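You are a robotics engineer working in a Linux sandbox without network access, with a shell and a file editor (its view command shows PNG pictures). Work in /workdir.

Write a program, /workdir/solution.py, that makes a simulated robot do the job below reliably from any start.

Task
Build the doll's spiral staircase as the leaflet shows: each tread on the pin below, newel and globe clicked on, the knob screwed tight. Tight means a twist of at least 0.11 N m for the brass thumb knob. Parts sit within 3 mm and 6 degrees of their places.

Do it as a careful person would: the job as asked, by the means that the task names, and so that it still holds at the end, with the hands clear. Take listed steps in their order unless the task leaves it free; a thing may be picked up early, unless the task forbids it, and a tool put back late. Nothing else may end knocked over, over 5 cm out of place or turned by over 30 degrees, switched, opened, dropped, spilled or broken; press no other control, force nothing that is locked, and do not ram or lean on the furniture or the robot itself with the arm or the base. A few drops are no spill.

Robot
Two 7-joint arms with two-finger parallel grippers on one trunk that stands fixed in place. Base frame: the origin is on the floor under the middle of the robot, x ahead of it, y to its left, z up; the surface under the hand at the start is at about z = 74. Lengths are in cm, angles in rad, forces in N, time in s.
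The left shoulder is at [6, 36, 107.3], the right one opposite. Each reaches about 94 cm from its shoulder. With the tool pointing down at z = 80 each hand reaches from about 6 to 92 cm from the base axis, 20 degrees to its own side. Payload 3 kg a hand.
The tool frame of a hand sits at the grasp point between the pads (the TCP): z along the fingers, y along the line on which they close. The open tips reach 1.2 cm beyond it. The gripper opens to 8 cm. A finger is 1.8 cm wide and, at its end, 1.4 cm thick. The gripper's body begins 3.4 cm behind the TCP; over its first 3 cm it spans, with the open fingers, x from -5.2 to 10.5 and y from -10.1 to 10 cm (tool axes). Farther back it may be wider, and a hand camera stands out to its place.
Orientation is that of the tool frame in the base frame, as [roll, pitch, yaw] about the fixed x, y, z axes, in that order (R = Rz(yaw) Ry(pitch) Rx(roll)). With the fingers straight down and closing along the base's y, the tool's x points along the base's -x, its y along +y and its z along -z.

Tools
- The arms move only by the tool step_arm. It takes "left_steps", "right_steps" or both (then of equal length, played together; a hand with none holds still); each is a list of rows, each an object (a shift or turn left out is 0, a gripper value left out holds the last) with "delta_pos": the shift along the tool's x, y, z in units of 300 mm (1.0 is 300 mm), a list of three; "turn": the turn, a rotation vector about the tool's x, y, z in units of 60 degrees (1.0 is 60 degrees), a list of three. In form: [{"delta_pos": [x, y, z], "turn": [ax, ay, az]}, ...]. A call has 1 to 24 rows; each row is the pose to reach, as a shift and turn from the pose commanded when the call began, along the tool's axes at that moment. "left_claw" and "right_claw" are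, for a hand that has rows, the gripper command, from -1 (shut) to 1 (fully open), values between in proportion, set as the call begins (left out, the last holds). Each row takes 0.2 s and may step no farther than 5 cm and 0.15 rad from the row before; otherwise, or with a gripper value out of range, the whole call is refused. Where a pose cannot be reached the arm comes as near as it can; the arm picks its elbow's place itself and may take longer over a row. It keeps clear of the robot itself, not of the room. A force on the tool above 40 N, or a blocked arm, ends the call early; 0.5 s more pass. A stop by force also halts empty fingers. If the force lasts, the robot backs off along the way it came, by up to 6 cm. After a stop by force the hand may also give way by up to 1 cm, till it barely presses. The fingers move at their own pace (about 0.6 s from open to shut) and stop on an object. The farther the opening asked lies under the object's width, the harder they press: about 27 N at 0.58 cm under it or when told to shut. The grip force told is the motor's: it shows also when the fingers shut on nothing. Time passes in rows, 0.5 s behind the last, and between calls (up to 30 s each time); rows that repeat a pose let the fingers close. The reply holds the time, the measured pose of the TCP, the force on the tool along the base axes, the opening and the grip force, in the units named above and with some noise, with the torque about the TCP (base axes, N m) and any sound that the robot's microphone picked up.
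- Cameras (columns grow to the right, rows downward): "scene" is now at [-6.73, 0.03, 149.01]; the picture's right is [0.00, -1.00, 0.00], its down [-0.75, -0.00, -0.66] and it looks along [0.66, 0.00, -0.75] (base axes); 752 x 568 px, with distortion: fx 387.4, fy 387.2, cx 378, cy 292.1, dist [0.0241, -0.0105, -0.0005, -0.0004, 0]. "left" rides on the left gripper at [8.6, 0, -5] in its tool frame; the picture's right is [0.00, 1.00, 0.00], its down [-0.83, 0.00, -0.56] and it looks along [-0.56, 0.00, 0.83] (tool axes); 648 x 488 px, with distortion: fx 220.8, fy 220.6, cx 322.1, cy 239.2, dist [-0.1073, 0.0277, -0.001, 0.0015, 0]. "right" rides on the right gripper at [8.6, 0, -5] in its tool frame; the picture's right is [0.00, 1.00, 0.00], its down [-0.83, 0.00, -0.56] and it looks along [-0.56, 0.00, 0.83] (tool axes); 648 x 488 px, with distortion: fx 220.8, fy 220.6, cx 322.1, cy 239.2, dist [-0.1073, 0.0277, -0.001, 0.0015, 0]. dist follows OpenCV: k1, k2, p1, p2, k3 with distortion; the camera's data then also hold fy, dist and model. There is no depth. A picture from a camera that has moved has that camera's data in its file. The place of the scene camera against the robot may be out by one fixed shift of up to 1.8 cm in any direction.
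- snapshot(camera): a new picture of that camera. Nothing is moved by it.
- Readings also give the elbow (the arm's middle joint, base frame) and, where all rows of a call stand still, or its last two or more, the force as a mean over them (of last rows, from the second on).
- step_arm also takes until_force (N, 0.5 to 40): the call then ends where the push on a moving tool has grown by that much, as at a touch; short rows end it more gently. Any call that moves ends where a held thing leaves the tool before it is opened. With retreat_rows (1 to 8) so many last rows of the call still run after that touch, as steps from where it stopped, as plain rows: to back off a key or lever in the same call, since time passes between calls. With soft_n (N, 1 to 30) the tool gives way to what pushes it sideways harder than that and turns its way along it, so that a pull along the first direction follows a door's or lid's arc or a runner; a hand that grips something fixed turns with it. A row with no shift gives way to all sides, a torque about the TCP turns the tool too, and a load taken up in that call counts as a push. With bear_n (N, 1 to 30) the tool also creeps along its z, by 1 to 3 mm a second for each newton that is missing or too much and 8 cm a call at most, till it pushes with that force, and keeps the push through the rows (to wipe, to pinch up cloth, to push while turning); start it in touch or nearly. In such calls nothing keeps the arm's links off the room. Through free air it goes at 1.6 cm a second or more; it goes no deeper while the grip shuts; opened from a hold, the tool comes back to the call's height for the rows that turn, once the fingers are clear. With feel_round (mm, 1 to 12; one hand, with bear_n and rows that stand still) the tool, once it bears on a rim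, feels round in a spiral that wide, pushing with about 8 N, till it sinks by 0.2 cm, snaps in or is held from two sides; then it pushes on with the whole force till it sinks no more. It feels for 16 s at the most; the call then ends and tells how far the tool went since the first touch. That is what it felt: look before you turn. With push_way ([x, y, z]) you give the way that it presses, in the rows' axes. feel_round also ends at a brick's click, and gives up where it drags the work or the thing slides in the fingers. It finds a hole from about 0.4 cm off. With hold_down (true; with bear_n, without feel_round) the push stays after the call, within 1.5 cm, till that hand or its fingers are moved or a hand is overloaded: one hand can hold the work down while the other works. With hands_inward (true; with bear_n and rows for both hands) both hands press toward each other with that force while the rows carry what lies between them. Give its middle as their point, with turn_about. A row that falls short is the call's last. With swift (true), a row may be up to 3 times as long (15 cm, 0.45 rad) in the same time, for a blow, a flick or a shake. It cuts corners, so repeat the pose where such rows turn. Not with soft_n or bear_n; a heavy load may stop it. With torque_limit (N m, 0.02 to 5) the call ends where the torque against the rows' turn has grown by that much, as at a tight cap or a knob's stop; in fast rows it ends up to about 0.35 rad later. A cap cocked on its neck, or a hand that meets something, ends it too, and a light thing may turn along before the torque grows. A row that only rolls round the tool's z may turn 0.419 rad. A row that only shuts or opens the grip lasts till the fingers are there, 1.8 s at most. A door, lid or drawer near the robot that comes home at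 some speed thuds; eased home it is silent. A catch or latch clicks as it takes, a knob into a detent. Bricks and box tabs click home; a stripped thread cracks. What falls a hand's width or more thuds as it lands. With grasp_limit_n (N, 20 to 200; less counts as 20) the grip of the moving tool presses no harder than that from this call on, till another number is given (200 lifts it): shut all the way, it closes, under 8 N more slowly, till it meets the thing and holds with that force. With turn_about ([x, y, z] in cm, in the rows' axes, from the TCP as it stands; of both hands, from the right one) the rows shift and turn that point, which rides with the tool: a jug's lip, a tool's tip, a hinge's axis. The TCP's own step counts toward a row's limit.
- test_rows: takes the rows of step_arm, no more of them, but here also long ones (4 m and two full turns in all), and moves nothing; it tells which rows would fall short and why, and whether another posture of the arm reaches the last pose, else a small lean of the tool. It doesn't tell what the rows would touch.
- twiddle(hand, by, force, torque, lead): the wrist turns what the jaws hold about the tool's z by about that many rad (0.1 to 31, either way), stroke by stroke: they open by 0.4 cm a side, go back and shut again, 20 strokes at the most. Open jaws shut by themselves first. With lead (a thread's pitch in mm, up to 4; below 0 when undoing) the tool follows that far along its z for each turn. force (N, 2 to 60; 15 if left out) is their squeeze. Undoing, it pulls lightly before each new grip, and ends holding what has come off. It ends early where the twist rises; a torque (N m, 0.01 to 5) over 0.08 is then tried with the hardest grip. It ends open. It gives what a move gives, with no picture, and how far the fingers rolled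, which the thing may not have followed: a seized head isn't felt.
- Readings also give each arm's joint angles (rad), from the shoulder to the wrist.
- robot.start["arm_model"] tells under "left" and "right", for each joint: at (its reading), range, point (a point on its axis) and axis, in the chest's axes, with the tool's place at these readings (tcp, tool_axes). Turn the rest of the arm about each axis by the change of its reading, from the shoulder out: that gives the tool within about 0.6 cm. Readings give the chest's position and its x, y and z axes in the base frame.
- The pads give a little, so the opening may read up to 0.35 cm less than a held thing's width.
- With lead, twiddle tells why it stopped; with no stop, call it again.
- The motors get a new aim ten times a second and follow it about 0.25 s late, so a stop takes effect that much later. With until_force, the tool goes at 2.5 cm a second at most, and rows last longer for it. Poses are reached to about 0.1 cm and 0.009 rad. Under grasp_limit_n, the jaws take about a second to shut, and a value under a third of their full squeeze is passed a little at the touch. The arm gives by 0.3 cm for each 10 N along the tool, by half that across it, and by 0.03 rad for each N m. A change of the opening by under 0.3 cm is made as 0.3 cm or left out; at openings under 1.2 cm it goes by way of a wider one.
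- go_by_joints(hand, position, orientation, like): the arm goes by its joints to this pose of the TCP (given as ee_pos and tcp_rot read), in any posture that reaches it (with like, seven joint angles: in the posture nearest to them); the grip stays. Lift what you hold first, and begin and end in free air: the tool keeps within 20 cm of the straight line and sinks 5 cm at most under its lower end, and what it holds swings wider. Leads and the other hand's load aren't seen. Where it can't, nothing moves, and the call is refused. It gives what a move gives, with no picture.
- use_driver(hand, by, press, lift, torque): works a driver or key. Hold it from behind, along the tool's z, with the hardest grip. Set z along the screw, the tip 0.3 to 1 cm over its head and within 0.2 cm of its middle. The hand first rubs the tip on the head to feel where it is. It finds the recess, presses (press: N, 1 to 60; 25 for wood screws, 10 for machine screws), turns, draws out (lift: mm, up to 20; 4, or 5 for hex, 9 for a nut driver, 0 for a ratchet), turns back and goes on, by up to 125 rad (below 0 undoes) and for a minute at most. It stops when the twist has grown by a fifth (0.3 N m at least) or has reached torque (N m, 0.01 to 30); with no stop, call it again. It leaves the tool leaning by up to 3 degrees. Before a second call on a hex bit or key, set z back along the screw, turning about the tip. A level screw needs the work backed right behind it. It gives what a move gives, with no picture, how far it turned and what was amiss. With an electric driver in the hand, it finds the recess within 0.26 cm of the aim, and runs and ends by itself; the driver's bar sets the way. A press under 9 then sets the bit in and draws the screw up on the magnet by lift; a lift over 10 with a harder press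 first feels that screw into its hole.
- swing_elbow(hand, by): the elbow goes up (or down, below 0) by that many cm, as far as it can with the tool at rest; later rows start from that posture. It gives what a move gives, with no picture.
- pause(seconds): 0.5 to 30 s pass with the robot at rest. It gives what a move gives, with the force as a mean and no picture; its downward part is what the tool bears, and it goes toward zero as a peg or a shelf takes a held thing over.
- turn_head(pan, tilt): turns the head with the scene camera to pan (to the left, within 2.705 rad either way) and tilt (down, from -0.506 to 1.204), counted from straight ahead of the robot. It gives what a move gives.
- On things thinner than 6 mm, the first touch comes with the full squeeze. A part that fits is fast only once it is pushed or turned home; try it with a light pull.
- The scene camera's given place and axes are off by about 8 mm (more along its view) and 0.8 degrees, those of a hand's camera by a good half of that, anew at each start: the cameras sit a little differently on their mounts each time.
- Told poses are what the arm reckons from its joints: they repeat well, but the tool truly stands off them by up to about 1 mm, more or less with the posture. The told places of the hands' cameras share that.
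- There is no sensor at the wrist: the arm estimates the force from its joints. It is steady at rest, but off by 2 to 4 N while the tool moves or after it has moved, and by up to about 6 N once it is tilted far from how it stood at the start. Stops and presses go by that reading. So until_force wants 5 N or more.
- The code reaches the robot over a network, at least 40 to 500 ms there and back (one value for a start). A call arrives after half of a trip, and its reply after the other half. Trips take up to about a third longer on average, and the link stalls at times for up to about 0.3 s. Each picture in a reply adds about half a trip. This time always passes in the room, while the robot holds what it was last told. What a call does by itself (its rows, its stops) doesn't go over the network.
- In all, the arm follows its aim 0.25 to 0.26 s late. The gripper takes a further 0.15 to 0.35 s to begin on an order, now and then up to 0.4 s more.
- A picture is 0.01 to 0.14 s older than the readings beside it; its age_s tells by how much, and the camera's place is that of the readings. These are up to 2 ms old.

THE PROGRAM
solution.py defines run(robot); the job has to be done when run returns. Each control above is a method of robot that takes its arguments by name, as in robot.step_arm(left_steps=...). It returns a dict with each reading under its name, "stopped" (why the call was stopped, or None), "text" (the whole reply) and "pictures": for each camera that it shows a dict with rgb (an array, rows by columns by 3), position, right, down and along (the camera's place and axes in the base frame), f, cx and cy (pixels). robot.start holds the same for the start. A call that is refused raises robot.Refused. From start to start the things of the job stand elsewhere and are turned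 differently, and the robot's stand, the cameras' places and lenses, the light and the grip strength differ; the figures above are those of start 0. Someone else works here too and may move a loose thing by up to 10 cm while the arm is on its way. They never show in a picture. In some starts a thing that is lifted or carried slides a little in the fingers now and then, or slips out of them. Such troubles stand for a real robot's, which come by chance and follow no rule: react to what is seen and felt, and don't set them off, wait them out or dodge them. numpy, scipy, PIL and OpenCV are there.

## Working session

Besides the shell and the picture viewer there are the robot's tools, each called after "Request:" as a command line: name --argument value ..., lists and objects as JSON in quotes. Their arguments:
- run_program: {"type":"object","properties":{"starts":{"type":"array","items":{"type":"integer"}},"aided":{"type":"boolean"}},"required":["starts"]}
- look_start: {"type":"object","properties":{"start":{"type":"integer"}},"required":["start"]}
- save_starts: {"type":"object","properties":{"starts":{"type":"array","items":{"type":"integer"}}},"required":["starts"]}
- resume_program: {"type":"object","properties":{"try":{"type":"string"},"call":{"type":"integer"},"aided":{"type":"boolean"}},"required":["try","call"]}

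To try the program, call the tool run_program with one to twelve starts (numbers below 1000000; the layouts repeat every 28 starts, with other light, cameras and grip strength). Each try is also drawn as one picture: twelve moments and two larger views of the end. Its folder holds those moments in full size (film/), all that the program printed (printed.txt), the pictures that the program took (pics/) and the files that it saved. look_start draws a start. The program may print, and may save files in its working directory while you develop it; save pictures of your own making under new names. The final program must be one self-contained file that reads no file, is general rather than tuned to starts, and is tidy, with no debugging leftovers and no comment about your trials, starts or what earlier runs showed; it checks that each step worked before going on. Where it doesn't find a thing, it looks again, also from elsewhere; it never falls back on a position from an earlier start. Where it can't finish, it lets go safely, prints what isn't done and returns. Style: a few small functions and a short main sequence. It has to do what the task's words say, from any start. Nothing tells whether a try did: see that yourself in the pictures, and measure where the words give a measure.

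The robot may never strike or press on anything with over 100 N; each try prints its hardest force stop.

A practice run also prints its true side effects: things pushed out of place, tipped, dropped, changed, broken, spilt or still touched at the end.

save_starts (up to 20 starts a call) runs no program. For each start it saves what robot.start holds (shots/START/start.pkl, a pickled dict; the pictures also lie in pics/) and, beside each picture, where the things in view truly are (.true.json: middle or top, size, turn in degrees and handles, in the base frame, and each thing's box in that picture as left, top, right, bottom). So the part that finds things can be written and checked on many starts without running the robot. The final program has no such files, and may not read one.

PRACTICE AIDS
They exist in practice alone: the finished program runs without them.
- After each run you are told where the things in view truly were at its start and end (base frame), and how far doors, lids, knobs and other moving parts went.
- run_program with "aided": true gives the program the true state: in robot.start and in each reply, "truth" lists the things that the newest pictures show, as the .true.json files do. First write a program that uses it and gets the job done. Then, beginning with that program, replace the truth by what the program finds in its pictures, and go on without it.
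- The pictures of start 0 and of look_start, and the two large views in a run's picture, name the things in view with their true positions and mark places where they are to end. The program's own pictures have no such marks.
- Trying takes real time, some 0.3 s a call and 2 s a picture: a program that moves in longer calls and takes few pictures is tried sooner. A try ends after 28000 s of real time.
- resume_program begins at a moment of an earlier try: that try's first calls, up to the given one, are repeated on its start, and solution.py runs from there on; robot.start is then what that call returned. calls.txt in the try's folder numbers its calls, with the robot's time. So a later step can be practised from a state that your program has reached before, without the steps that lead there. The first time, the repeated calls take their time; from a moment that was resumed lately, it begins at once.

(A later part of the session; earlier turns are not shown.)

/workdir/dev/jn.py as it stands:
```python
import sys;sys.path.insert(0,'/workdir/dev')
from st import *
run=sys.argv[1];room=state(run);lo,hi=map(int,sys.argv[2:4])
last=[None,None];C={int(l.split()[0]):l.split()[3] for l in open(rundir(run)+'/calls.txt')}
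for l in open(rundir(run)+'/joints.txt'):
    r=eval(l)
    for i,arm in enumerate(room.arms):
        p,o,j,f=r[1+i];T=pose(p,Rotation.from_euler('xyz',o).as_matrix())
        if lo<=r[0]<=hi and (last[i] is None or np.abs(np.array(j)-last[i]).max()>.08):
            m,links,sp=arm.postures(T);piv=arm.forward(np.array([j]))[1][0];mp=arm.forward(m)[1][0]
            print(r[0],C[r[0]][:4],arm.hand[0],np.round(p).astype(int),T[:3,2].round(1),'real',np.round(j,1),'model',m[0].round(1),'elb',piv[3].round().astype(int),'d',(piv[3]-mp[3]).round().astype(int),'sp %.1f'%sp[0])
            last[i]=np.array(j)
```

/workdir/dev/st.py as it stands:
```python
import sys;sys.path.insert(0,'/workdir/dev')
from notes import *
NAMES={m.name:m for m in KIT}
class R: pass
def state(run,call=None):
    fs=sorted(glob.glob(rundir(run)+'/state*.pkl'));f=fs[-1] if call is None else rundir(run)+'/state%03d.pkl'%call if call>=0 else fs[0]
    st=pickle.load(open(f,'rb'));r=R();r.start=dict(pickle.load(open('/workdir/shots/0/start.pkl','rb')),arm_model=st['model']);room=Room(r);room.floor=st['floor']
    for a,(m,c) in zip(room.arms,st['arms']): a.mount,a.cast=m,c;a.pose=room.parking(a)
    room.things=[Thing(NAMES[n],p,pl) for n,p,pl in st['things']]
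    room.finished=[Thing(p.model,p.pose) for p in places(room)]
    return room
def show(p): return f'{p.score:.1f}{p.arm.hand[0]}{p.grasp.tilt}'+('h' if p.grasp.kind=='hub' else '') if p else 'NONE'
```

```bash
cd /workdir; grep -h "^PLAN\|TROUBLE" runs/028_start35/printed.txt runs/028_start31/printed.txt | cut -c1-170; cat runs/029_start0/printed.txt | cut -c1-250 | head -70
```

```text
PLAN c49 topiary z0.0 left waist -30 score 1.45 from [54.4  4.6 75. ] lean 0 (2s)
PLAN c73 newel z0.0 left waist 0 score 2.72 from [58.8  1.4 75. ] lean 0 (1s)
PLAN c97 globe z6.3 left waist 0 score 2.00 from [55.1 -7.4 74.9] lean 0 (1s)
PLAN c126 tread z0.0 right rail 55 score 2.34 from [ 62.6 -18.1  75. ] lean 0 (2s)
PLAN c156 tread z1.6 right rail 55 score 1.94 from [ 63.6 -37.2  75. ] lean 0 (4s)
PLAN c186 tread z3.2 left rail 55 score 2.35 from [58.1 36.6 74.9] lean 0 (2s)
PLAN c218 tread z4.8 left rail 55 score 2.05 from [66.6 41.  74.9] lean 15 (3s)
PLAN c248 tread z6.4 right rail 55 score 1.60 from [68.6 24.3 74.9] lean 0 (3s)
PLAN c281 tread z8.0 right rail 55 score 1.58 from [58.7 30.6 75. ] lean 0 (3s)
   TROUBLE c296 the right arm fell short on its way (out of reach)
   TROUBLE c303 the right arm fell short on its way (out of reach)
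   TROUBLE c311 the right arm fell short on its way (stopped in row 5 (right hand): the arm was blocked (upper arm on something outside); the commanded pose is now the me
   TROUBLE c314 the right arm fell short on its way (stopped in row 4 (right hand): the arm was blocked (forearm on something outside); the commanded pose is now the meas
   TROUBLE c317 the right arm fell short on its way (stopped in row 5 (right hand): the arm was blocked; the commanded pose is now the measured one)
   TROUBLE c320 the right arm fell short on its way (stopped in row 4 (right hand): the arm was blocked (forearm on something outside); the commanded pose is now the meas
   TROUBLE c323 the right arm fell short on its way (stopped in row 4 (right hand): the arm was blocked (forearm on something outside); the commanded pose is now the meas
   TROUBLE c326 the right arm fell short on its way (stopped in row 4 (right hand): the arm was blocked (forearm on something outside); the commanded pose is now the meas
   TROUBLE c326 the tread could not be put in its place
   TROUBLE c329 the right arm fell short on its way (stopped in row 3 (right hand): the arm was blocked (forearm on something outside); the commanded pose is now the meas
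PLAN c45 topiary z0.0 left waist 0 score 2.05 from [ 32.9 -21.   74.1] lean 0 (2s)
PLAN c73 newel z0.0 left waist 0 score 2.53 from [38.8  6.4 75. ] lean 0 (1s)
PLAN c102 globe z6.3 right waist 0 score 1.46 from [43.7  6.8 74.9] lean 0 (2s)
PLAN c132 tread z0.0 right rail 55 score 2.40 from [38.8 -8.3 75. ] lean 0 (2s)
PLAN c163 tread z1.6 right rail 55 score 2.27 from [34.8 21.  75. ] lean 0 (2s)
   TROUBLE c168 the right arm refused a move (row 1 steps farther than a row can; nothing moved)
PLAN c211 tread z1.6 right rail 55 score 2.04 from [ 51.5 -16.4  75. ] lean 0 (3s)
   TROUBLE c220 no clear way for the right arm
PLAN c272 tread z1.6 right rail 45 score 1.95 from [ 48.6 -20.   75. ] lean 0 (4s)
PLAN c302 tread z3.2 left rail 55 score 2.32 from [ 38.8 -20.   75. ] lean 0 (2s)
   TROUBLE c307 the left arm fell short on its way (out of reach)
PLAN c349 tread z3.2 right rail 55 score 2.27 from [34.8 21.  75.1] lean 0 (2s)
PLAN c380 tread z4.8 left rail 55 score 2.32 from [ 38.8 -20.   75. ] lean 0 (2s)
   TROUBLE c387 the left arm fell short on its way (out of reach)
PLAN c429 tread z4.8 left rail 65 score 2.11 from [ 38.8 -20.   75. ] lean 0 (3s)
   TROUBLE c441 the left arm fell short on its way (out of reach)
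PLAN c494 tread z4.8 left rail 55 score 1.99 from [ 45.7 -13.8  75. ] lean 0 (3s)
PLAN c525 tread z6.4 left rail 45 score 1.89 from [58.1 27.1 75. ] lean 0 (3s)
PLAN c558 tread z8.0 left rail 45 score 1.82 from [ 63.4 -10.9  74.9] lean 0 (3s)
PLAN c588 tread z9.6 left rail 55 score 2.42 from [46.2 20.3 75. ] lean 0 (1s)
PLAN c616 tread z11.2 right rail 55 score 2.00 from [45.9 28.  75. ] lean 0 (2s)
PLAN c648 tread z12.8 left rail 45 score 2.40 from [35.3 39.6 75. ] lean 0 (0s)
PLAN c688 tread z14.4 left rail 30 score 2.63 from [50.6 45.8 75. ] lean 0 (0s)
PLAN c731 tread z16.0 left rail 30 score 2.56 from [58.7 46.9 75. ] lean 0 (0s)
PLAN c789 landing z17.6 right rail 45 score 2.63 from [ 68.6 -29.4  75. ] lean 0 (0s)
PLAN c826 collar z19.2 right waist 0 score 2.00 from [34.7  2.9 75. ] lean 0 (0s)
PLAN c856 knob z22.0 right waist 0 score 2.19 from [42.9 15.6 75. ] lean 0 (0s)
like [-0.04  0.   -0.04  2.04  0.    1.1  -0.07]
 gbj [ 0.04  0.   -0.12  2.04  0.    1.1  -0.08] [ 61. -40. 108.] ['time_s: 10.2']
like [ 1.46  0.   -1.54  2.04  0.    1.1  -0.07]
 gbj [ 1.4   0.08 -1.5   2.04  0.09  1.1  -0.13] [ 61. -40. 108.] ['time_s: 14.1']
 pause [ 1.4   0.08 -1.5   2.04  0.09  1.1  -0.14] [ 61. -40. 108.] ['time_s: 15.7']
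like [-0.04  0.   -0.04  2.04  0.    1.1  -0.07]
 gbj [ 0.64  0.01 -0.72  2.04  0.01  1.1  -0.08] [ 61. -40. 108.] ['time_s: 18.9']
 pause [ 0.64  0.01 -0.72  2.04  0.01  1.1  -0.08] [ 61. -40. 108.] ['time_s: 20.4']
like [ 0.58  0.22  0.28  2.06 -1.33  0.89 -2.95]
 gbj [ 0.61  0.22  0.24  2.05 -1.32  0.88 -2.95] [ 55.   5. 103.] ['time_s: 25.1']
like [-0.05  0.31  0.62  1.98  1.03  0.01  0.31]
 gbj [-0.01  0.3   0.58  1.98  1.05  0.02  0.3 ] [ 70.  -6. 108.] ['time_s: 30.2']
like [ 0.58  0.22  0.28  2.06 -1.33  0.89 -2.95]
 gbj [ 0.51  0.22  0.35  2.06 -1.35  0.9  -2.95] [ 55.   5. 103.] ['time_s: 35.4']
like [ 0.37  0.07  0.45  2.24 -1.87  0.27 -2.15]
 gbj [ 0.47  0.07  0.35  2.24 -1.87  0.27 -2.16] [ 45.  10. 103.] ['time_s: 37.2']
like [-0.04  0.   -0.04  2.04  0.    1.1  -0.07]
 gbj [ 0.    0.   -0.08  2.04  0.    1.1  -0.07] [ 61. -40. 108.] ['time_s: 40.8']
 go [0.2  0.28 0.35 1.96 1.2  0.08 0.19] model [-0.05  0.31  0.62  1.98  1.03  0.01  0.31] [0.  0.4]
 go [ 1.63  0.3  -0.85  2.08 -1.1   0.67 -3.03] model [ 0.58  0.22  0.28  2.06 -1.33  0.89 -2.95] [0.  0.2]
 swing [ 1.3   0.23 -0.49  2.07 -1.2   0.76 -2.98] [ 55.   5. 103.] ['time_s: 75.3', 'right hand out of reach, approached as far as the arm can: row 1']
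like [ 0.58  0.22  0.28  2.06 -1.33  0.89 -2.95]
 gbj [ 0.58  0.22  0.28  2.06 -1.33  0.89 -2.95] [ 55.   5. 103.] ['time_s: 77.3']
 go [0.36 0.06 0.3  2.22 1.1  0.75 0.72] model [0.24 0.07 0.42 2.22 1.09 0.74 0.73] [0.  0.2]
 go [ 2.25  0.49 -1.38  2.47 -0.06 -0.27 -3.54] model [ 0.37  0.07  0.45  2.24 -1.87  0.27 -2.15] [0.  0.3]
 swing [ 2.25  0.49 -1.38  2.47 -0.06 -0.27 -3.54] [ 45.  10. 103.] ['time_s: 131.6', 'right hand out of reach, approached as far as the arm can: row 1']
like [ 0.37  0.07  0.45  2.24 -1.87  0.27 -2.15]
 gbj [ 0.43  0.07  0.39  2.24 -1.86  0.26 -2.16] [ 45.  10. 103.] ['time_s: 135.5']
like [-0.04  0.   -0.04  2.04  0.    1.1  -0.07]
 gbj [-0.03  0.   -0.04  2.04  0.    1.1  -0.07] [ 61. -40. 108.] ['time_s: 139.1']
{'stopped': None, 'text': 'left hand would fall short: row 14, 15, 16, 17, 18, 19, 20 (row 14: joint 7 at its end (1 is at the shoulder); short by 0.4 cm and 0.82 rad; another posture of the arm reaches the last pose)', 'left hand would fall short': 
{'stopped': None, 'text': 'left hand would fall short: row 14, 15, 16, 17, 18, 19, 20 (row 14: joint 7 at its end (1 is at the shoulder); short by 0.7 cm and 0.838 rad; no clear posture reaches the last pose from here; it does with the tool turned by
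```

```bash
cd /workdir; ls runs/028_start31 | grep -v note | head -40; ls runs/028_start31/film; sed -n 1,60p runs/028_start33/calls.txt | cut -c1-150; python dev/jn.py 028_start31 300 312; python dev/jn.py 028_start31 380 390;  python dev/jn.py 028_start31 429 444
```

```text
calls.txt
film
film.png
joints.txt
pics
printed.txt
solution.py
state045.pkl
state073.pkl
state102.pkl
state132.pkl
state163.pkl
state302.pkl
state380.pkl
state525.pkl
state558.pkl
state588.pkl
state616.pkl
state648.pkl
state688.pkl
state731.pkl
state789.pkl
state826.pkl
state856.pkl
state882.pkl
views.pkl
00_0s.png
01_51s.png
02_122s.png
03_198s.png
04_323s.png
05_450s.png
06_746s.png
07_1008s.png
08_1242s.png
09_1533s.png
10_1792s.png
11_2132s.png
1 1.1 s step_arm
2 3.2 s step_arm
3 4.9 s step_arm
4 7.2 s step_arm
5 8.7 s turn_head
6 9.2 s snapshot
7 11.6 s step_arm
8 12.7 s step_arm
9 15.0 s step_arm
10 15.3 s snapshot
11 17.8 s step_arm
12 18.2 s snapshot
13 20.5 s step_arm
14 20.8 s snapshot
15 23.5 s step_arm
16 23.8 s snapshot
17 26.2 s step_arm
18 26.7 s snapshot
19 29.3 s step_arm
20 29.8 s snapshot
21 32.1 s step_arm
22 32.4 s snapshot
23 35.3 s step_arm
24 35.7 s snapshot
25 41.2 s step_arm
26 41.5 s snapshot
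27 44.6 s step_arm
28 45.0 s snapshot
29 50.0 s step_arm
30 51.1 s step_arm
31 53.6 s step_arm
32 53.9 s snapshot
33 56.3 s step_arm
34 56.7 s snapshot
35 59.0 s step_arm
36 59.3 s snapshot
37 62.0 s step_arm
38 62.3 s snapshot
39 64.8 s step_arm
40 65.2 s snapshot
41 67.9 s step_arm
42 68.3 s snapshot
43 70.5 s step_arm
44 70.9 s snapshot
45 73.8 s step_arm
46 74.1 s snapshot
47 79.5 s step_arm
48 79.9 s snapshot
49 83.0 s step_arm
50 83.3 s snapshot
51 112.6 s pause
52 120.8 s step_arm
53 126.5 s step_arm
54 127.6 s step_arm
55 127.9 s snapshot
56 133.8 s step_arm
57 134.9 s step_arm
58 135.2 s snapshot
59 138.4 s step_arm
60 138.8 s snapshot
300 snap l [ 61  53 108] [-0.  0. -1.] real [-0.3  0.1 -0.   1.9 -0.   1.1 -0.3] model [-0.2  0.1 -0.2  1.9  0.   1.1 -0.3] elb [ 16  39 138] d [0 0 0] sp 14.8
300 snap r [54  1 92] [-0.6  0.5 -0.7] real [-0.2  0.7  0.8  1.8  0.3  1.2  1.1] model [0.2 0.6 0.3 1.8 0.6 1.3 0.9] elb [ 32 -35 127] d [ 3 -6 -2] sp 14.5
303 go_b r [ 61 -39 108] [-0. -0. -1.] real [-0.7  0.   0.6  2.  -0.   1.1 -0.1] model [-0.   0.  -0.   2.  -0.   1.1 -0.1] elb [ 14 -36 139] d [0 0 0] sp 13.5
306 step l [48  9 97] [ 0.5  0.1 -0.9] real [-0.  -0.1  0.6  2.6 -0.8  0.4 -0.3] model [ 0.2 -0.1  0.3  2.5 -0.9  0.4 -0.3] elb [  9  31 139] d [-1 -1  0] sp 5.8
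307 step l [ 39 -22  90] [ 0.8  0.1 -0.6] real [ 0.6  0.7  0.7  1.8 -1.5  1.3 -0.7] model [ 1.   0.6  0.3  1.8 -1.3  1.1 -0.7] elb [ 23  17 127] d [ 6  2 -2] sp 15.7
312 step l [47 19 93] [ 0.3  0.  -0.9] real [-0.  -0.2  0.4  2.8 -0.4  0.3 -0.3] model [ 0.1 -0.1  0.3  2.7 -0.5  0.3 -0.3] elb [  9  33 140] d [ 0 -1  0] sp 2.8
380 step l [ 61  53 108] [-0.  0. -1.] real [-0.3  0.1  0.   2.  -0.   1.1 -0.3] model [-0.2  0.1 -0.2  2.   0.   1.1 -0.3] elb [ 16  39 138] d [0 0 0] sp 14.8
380 step r [53  1 93] [ 0.8 -0.1 -0.6] real [-1.1 -0.9  1.8  2.3 -0.6  0.1 -1.4] model [ 0.6  0.3  0.2  2.2 -1.7  0.8 -0.9] elb [  2 -10 126] d [-17  16  -9] sp 10.6
381 step r [ 54 -20  99] [ 0.5 -0.1 -0.8] real [-0.8 -0.3  1.2  2.6 -0.2  0.1 -1.2] model [ 0.  -0.1  0.2  2.6 -0.9  0.3 -0.7] elb [  7 -27 139] d [-3  7 -1] sp 5.5
382 step r [ 58 -38 108] [ 0. -0. -1.] real [-0.9 -0.1  0.9  2.1  0.1  1.1 -0.1] model [-0.  -0.1 -0.   2.2 -0.   1.1 -0.1] elb [ 12 -33 139] d [0 3 0] sp 11.8
383 go_b r [ 61 -39 108] [ 0. -0. -1.] real [-0.9  0.   0.9  2.  -0.   1.1 -0.1] model [-0.  -0.  -0.   2.  -0.   1.1 -0.1] elb [ 14 -36 139] d [0 0 0] sp 13.4
386 step l [48  9 97] [ 0.5  0.1 -0.9] real [-0.1 -0.1  0.7  2.6 -0.8  0.4 -0.3] model [ 0.2 -0.1  0.3  2.5 -0.9  0.4 -0.3] elb [  9  31 139] d [-1 -1  0] sp 5.9
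387 step l [ 39 -21  90] [ 0.8  0.1 -0.6] real [ 0.6  0.7  0.8  1.8 -1.6  1.3 -0.7] model [ 1.   0.6  0.3  1.9 -1.3  1.1 -0.7] elb [ 24  18 127] d [ 6  2 -2] sp 15.9
430 go_b l [ 61  53 108] [-0.  0. -1.] real [-0.4  0.1  0.1  1.9 -0.   1.1 -0.3] model [-0.2  0.1 -0.2  1.9  0.   1.1 -0.3] elb [ 16  39 138] d [0 0 0] sp 14.9
430 go_b r [ 61 -39 108] [ 0. -0. -1.] real [-1.8 -0.   1.7  2.   0.   1.1 -0.1] model [-0.   0.  -0.   2.  -0.   1.1 -0.1] elb [ 14 -36 139] d [0 1 0] sp 13.4
431 step r [ 61 -39 108] [ 0.  0. -1.] real [-1.6  0.   1.5  2.  -0.   1.1 -0.1] model [-0.  -0.  -0.   2.   0.   1.1 -0.1] elb [ 14 -37 139] d [0 0 0] sp 13.4
433 step l [49 12 98] [ 0.5  0.1 -0.8] real [-0.4 -0.2  0.9  2.6 -0.8  0.3 -0.3] model [ 0.2 -0.1  0.4  2.6 -1.   0.4 -0.1] elb [  7  30 139] d [-2 -3  0] sp 5.2
434 snap l [ 37 -27  88] [ 0.9  0.1 -0.4] real [-1.1 -1.1  2.2  1.7 -0.5  0.7 -1.1] model [ 1.2  0.8  0.2  1.6 -1.5  1.3 -0.8] elb [ -2   6 118] d [-18  -3  -6] sp 11.2
438 step l [ 40 -27  82] [ 0.9  0.1 -0.4] real [-1.2 -1.2  2.2  1.6 -0.5  0.7 -1.1] model [ 1.2  0.9  0.2  1.5 -1.5  1.2 -0.8] elb [  0   5 114] d [-17  -3  -6] sp 9.7
441 step l [ 40 -27  89] [ 0.9  0.1 -0.4] real [-1.1 -1.1  2.2  1.7 -0.5  0.7 -1.2] model [ 1.1  0.8  0.2  1.6 -1.5  1.3 -0.9] elb [ -1   6 118] d [-17  -4  -6] sp 11.1
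444 snap l [ 43 -20  84] [ 0.8 -0.3 -0.4] real [-1.  -1.5  1.8  2.  -0.7 -0.3 -0.9] model [ 1.1  0.6  0.   2.  -2.1  0.8 -0.5] elb [ -6   5 107] d [-23  -8 -22] sp 9.4
```

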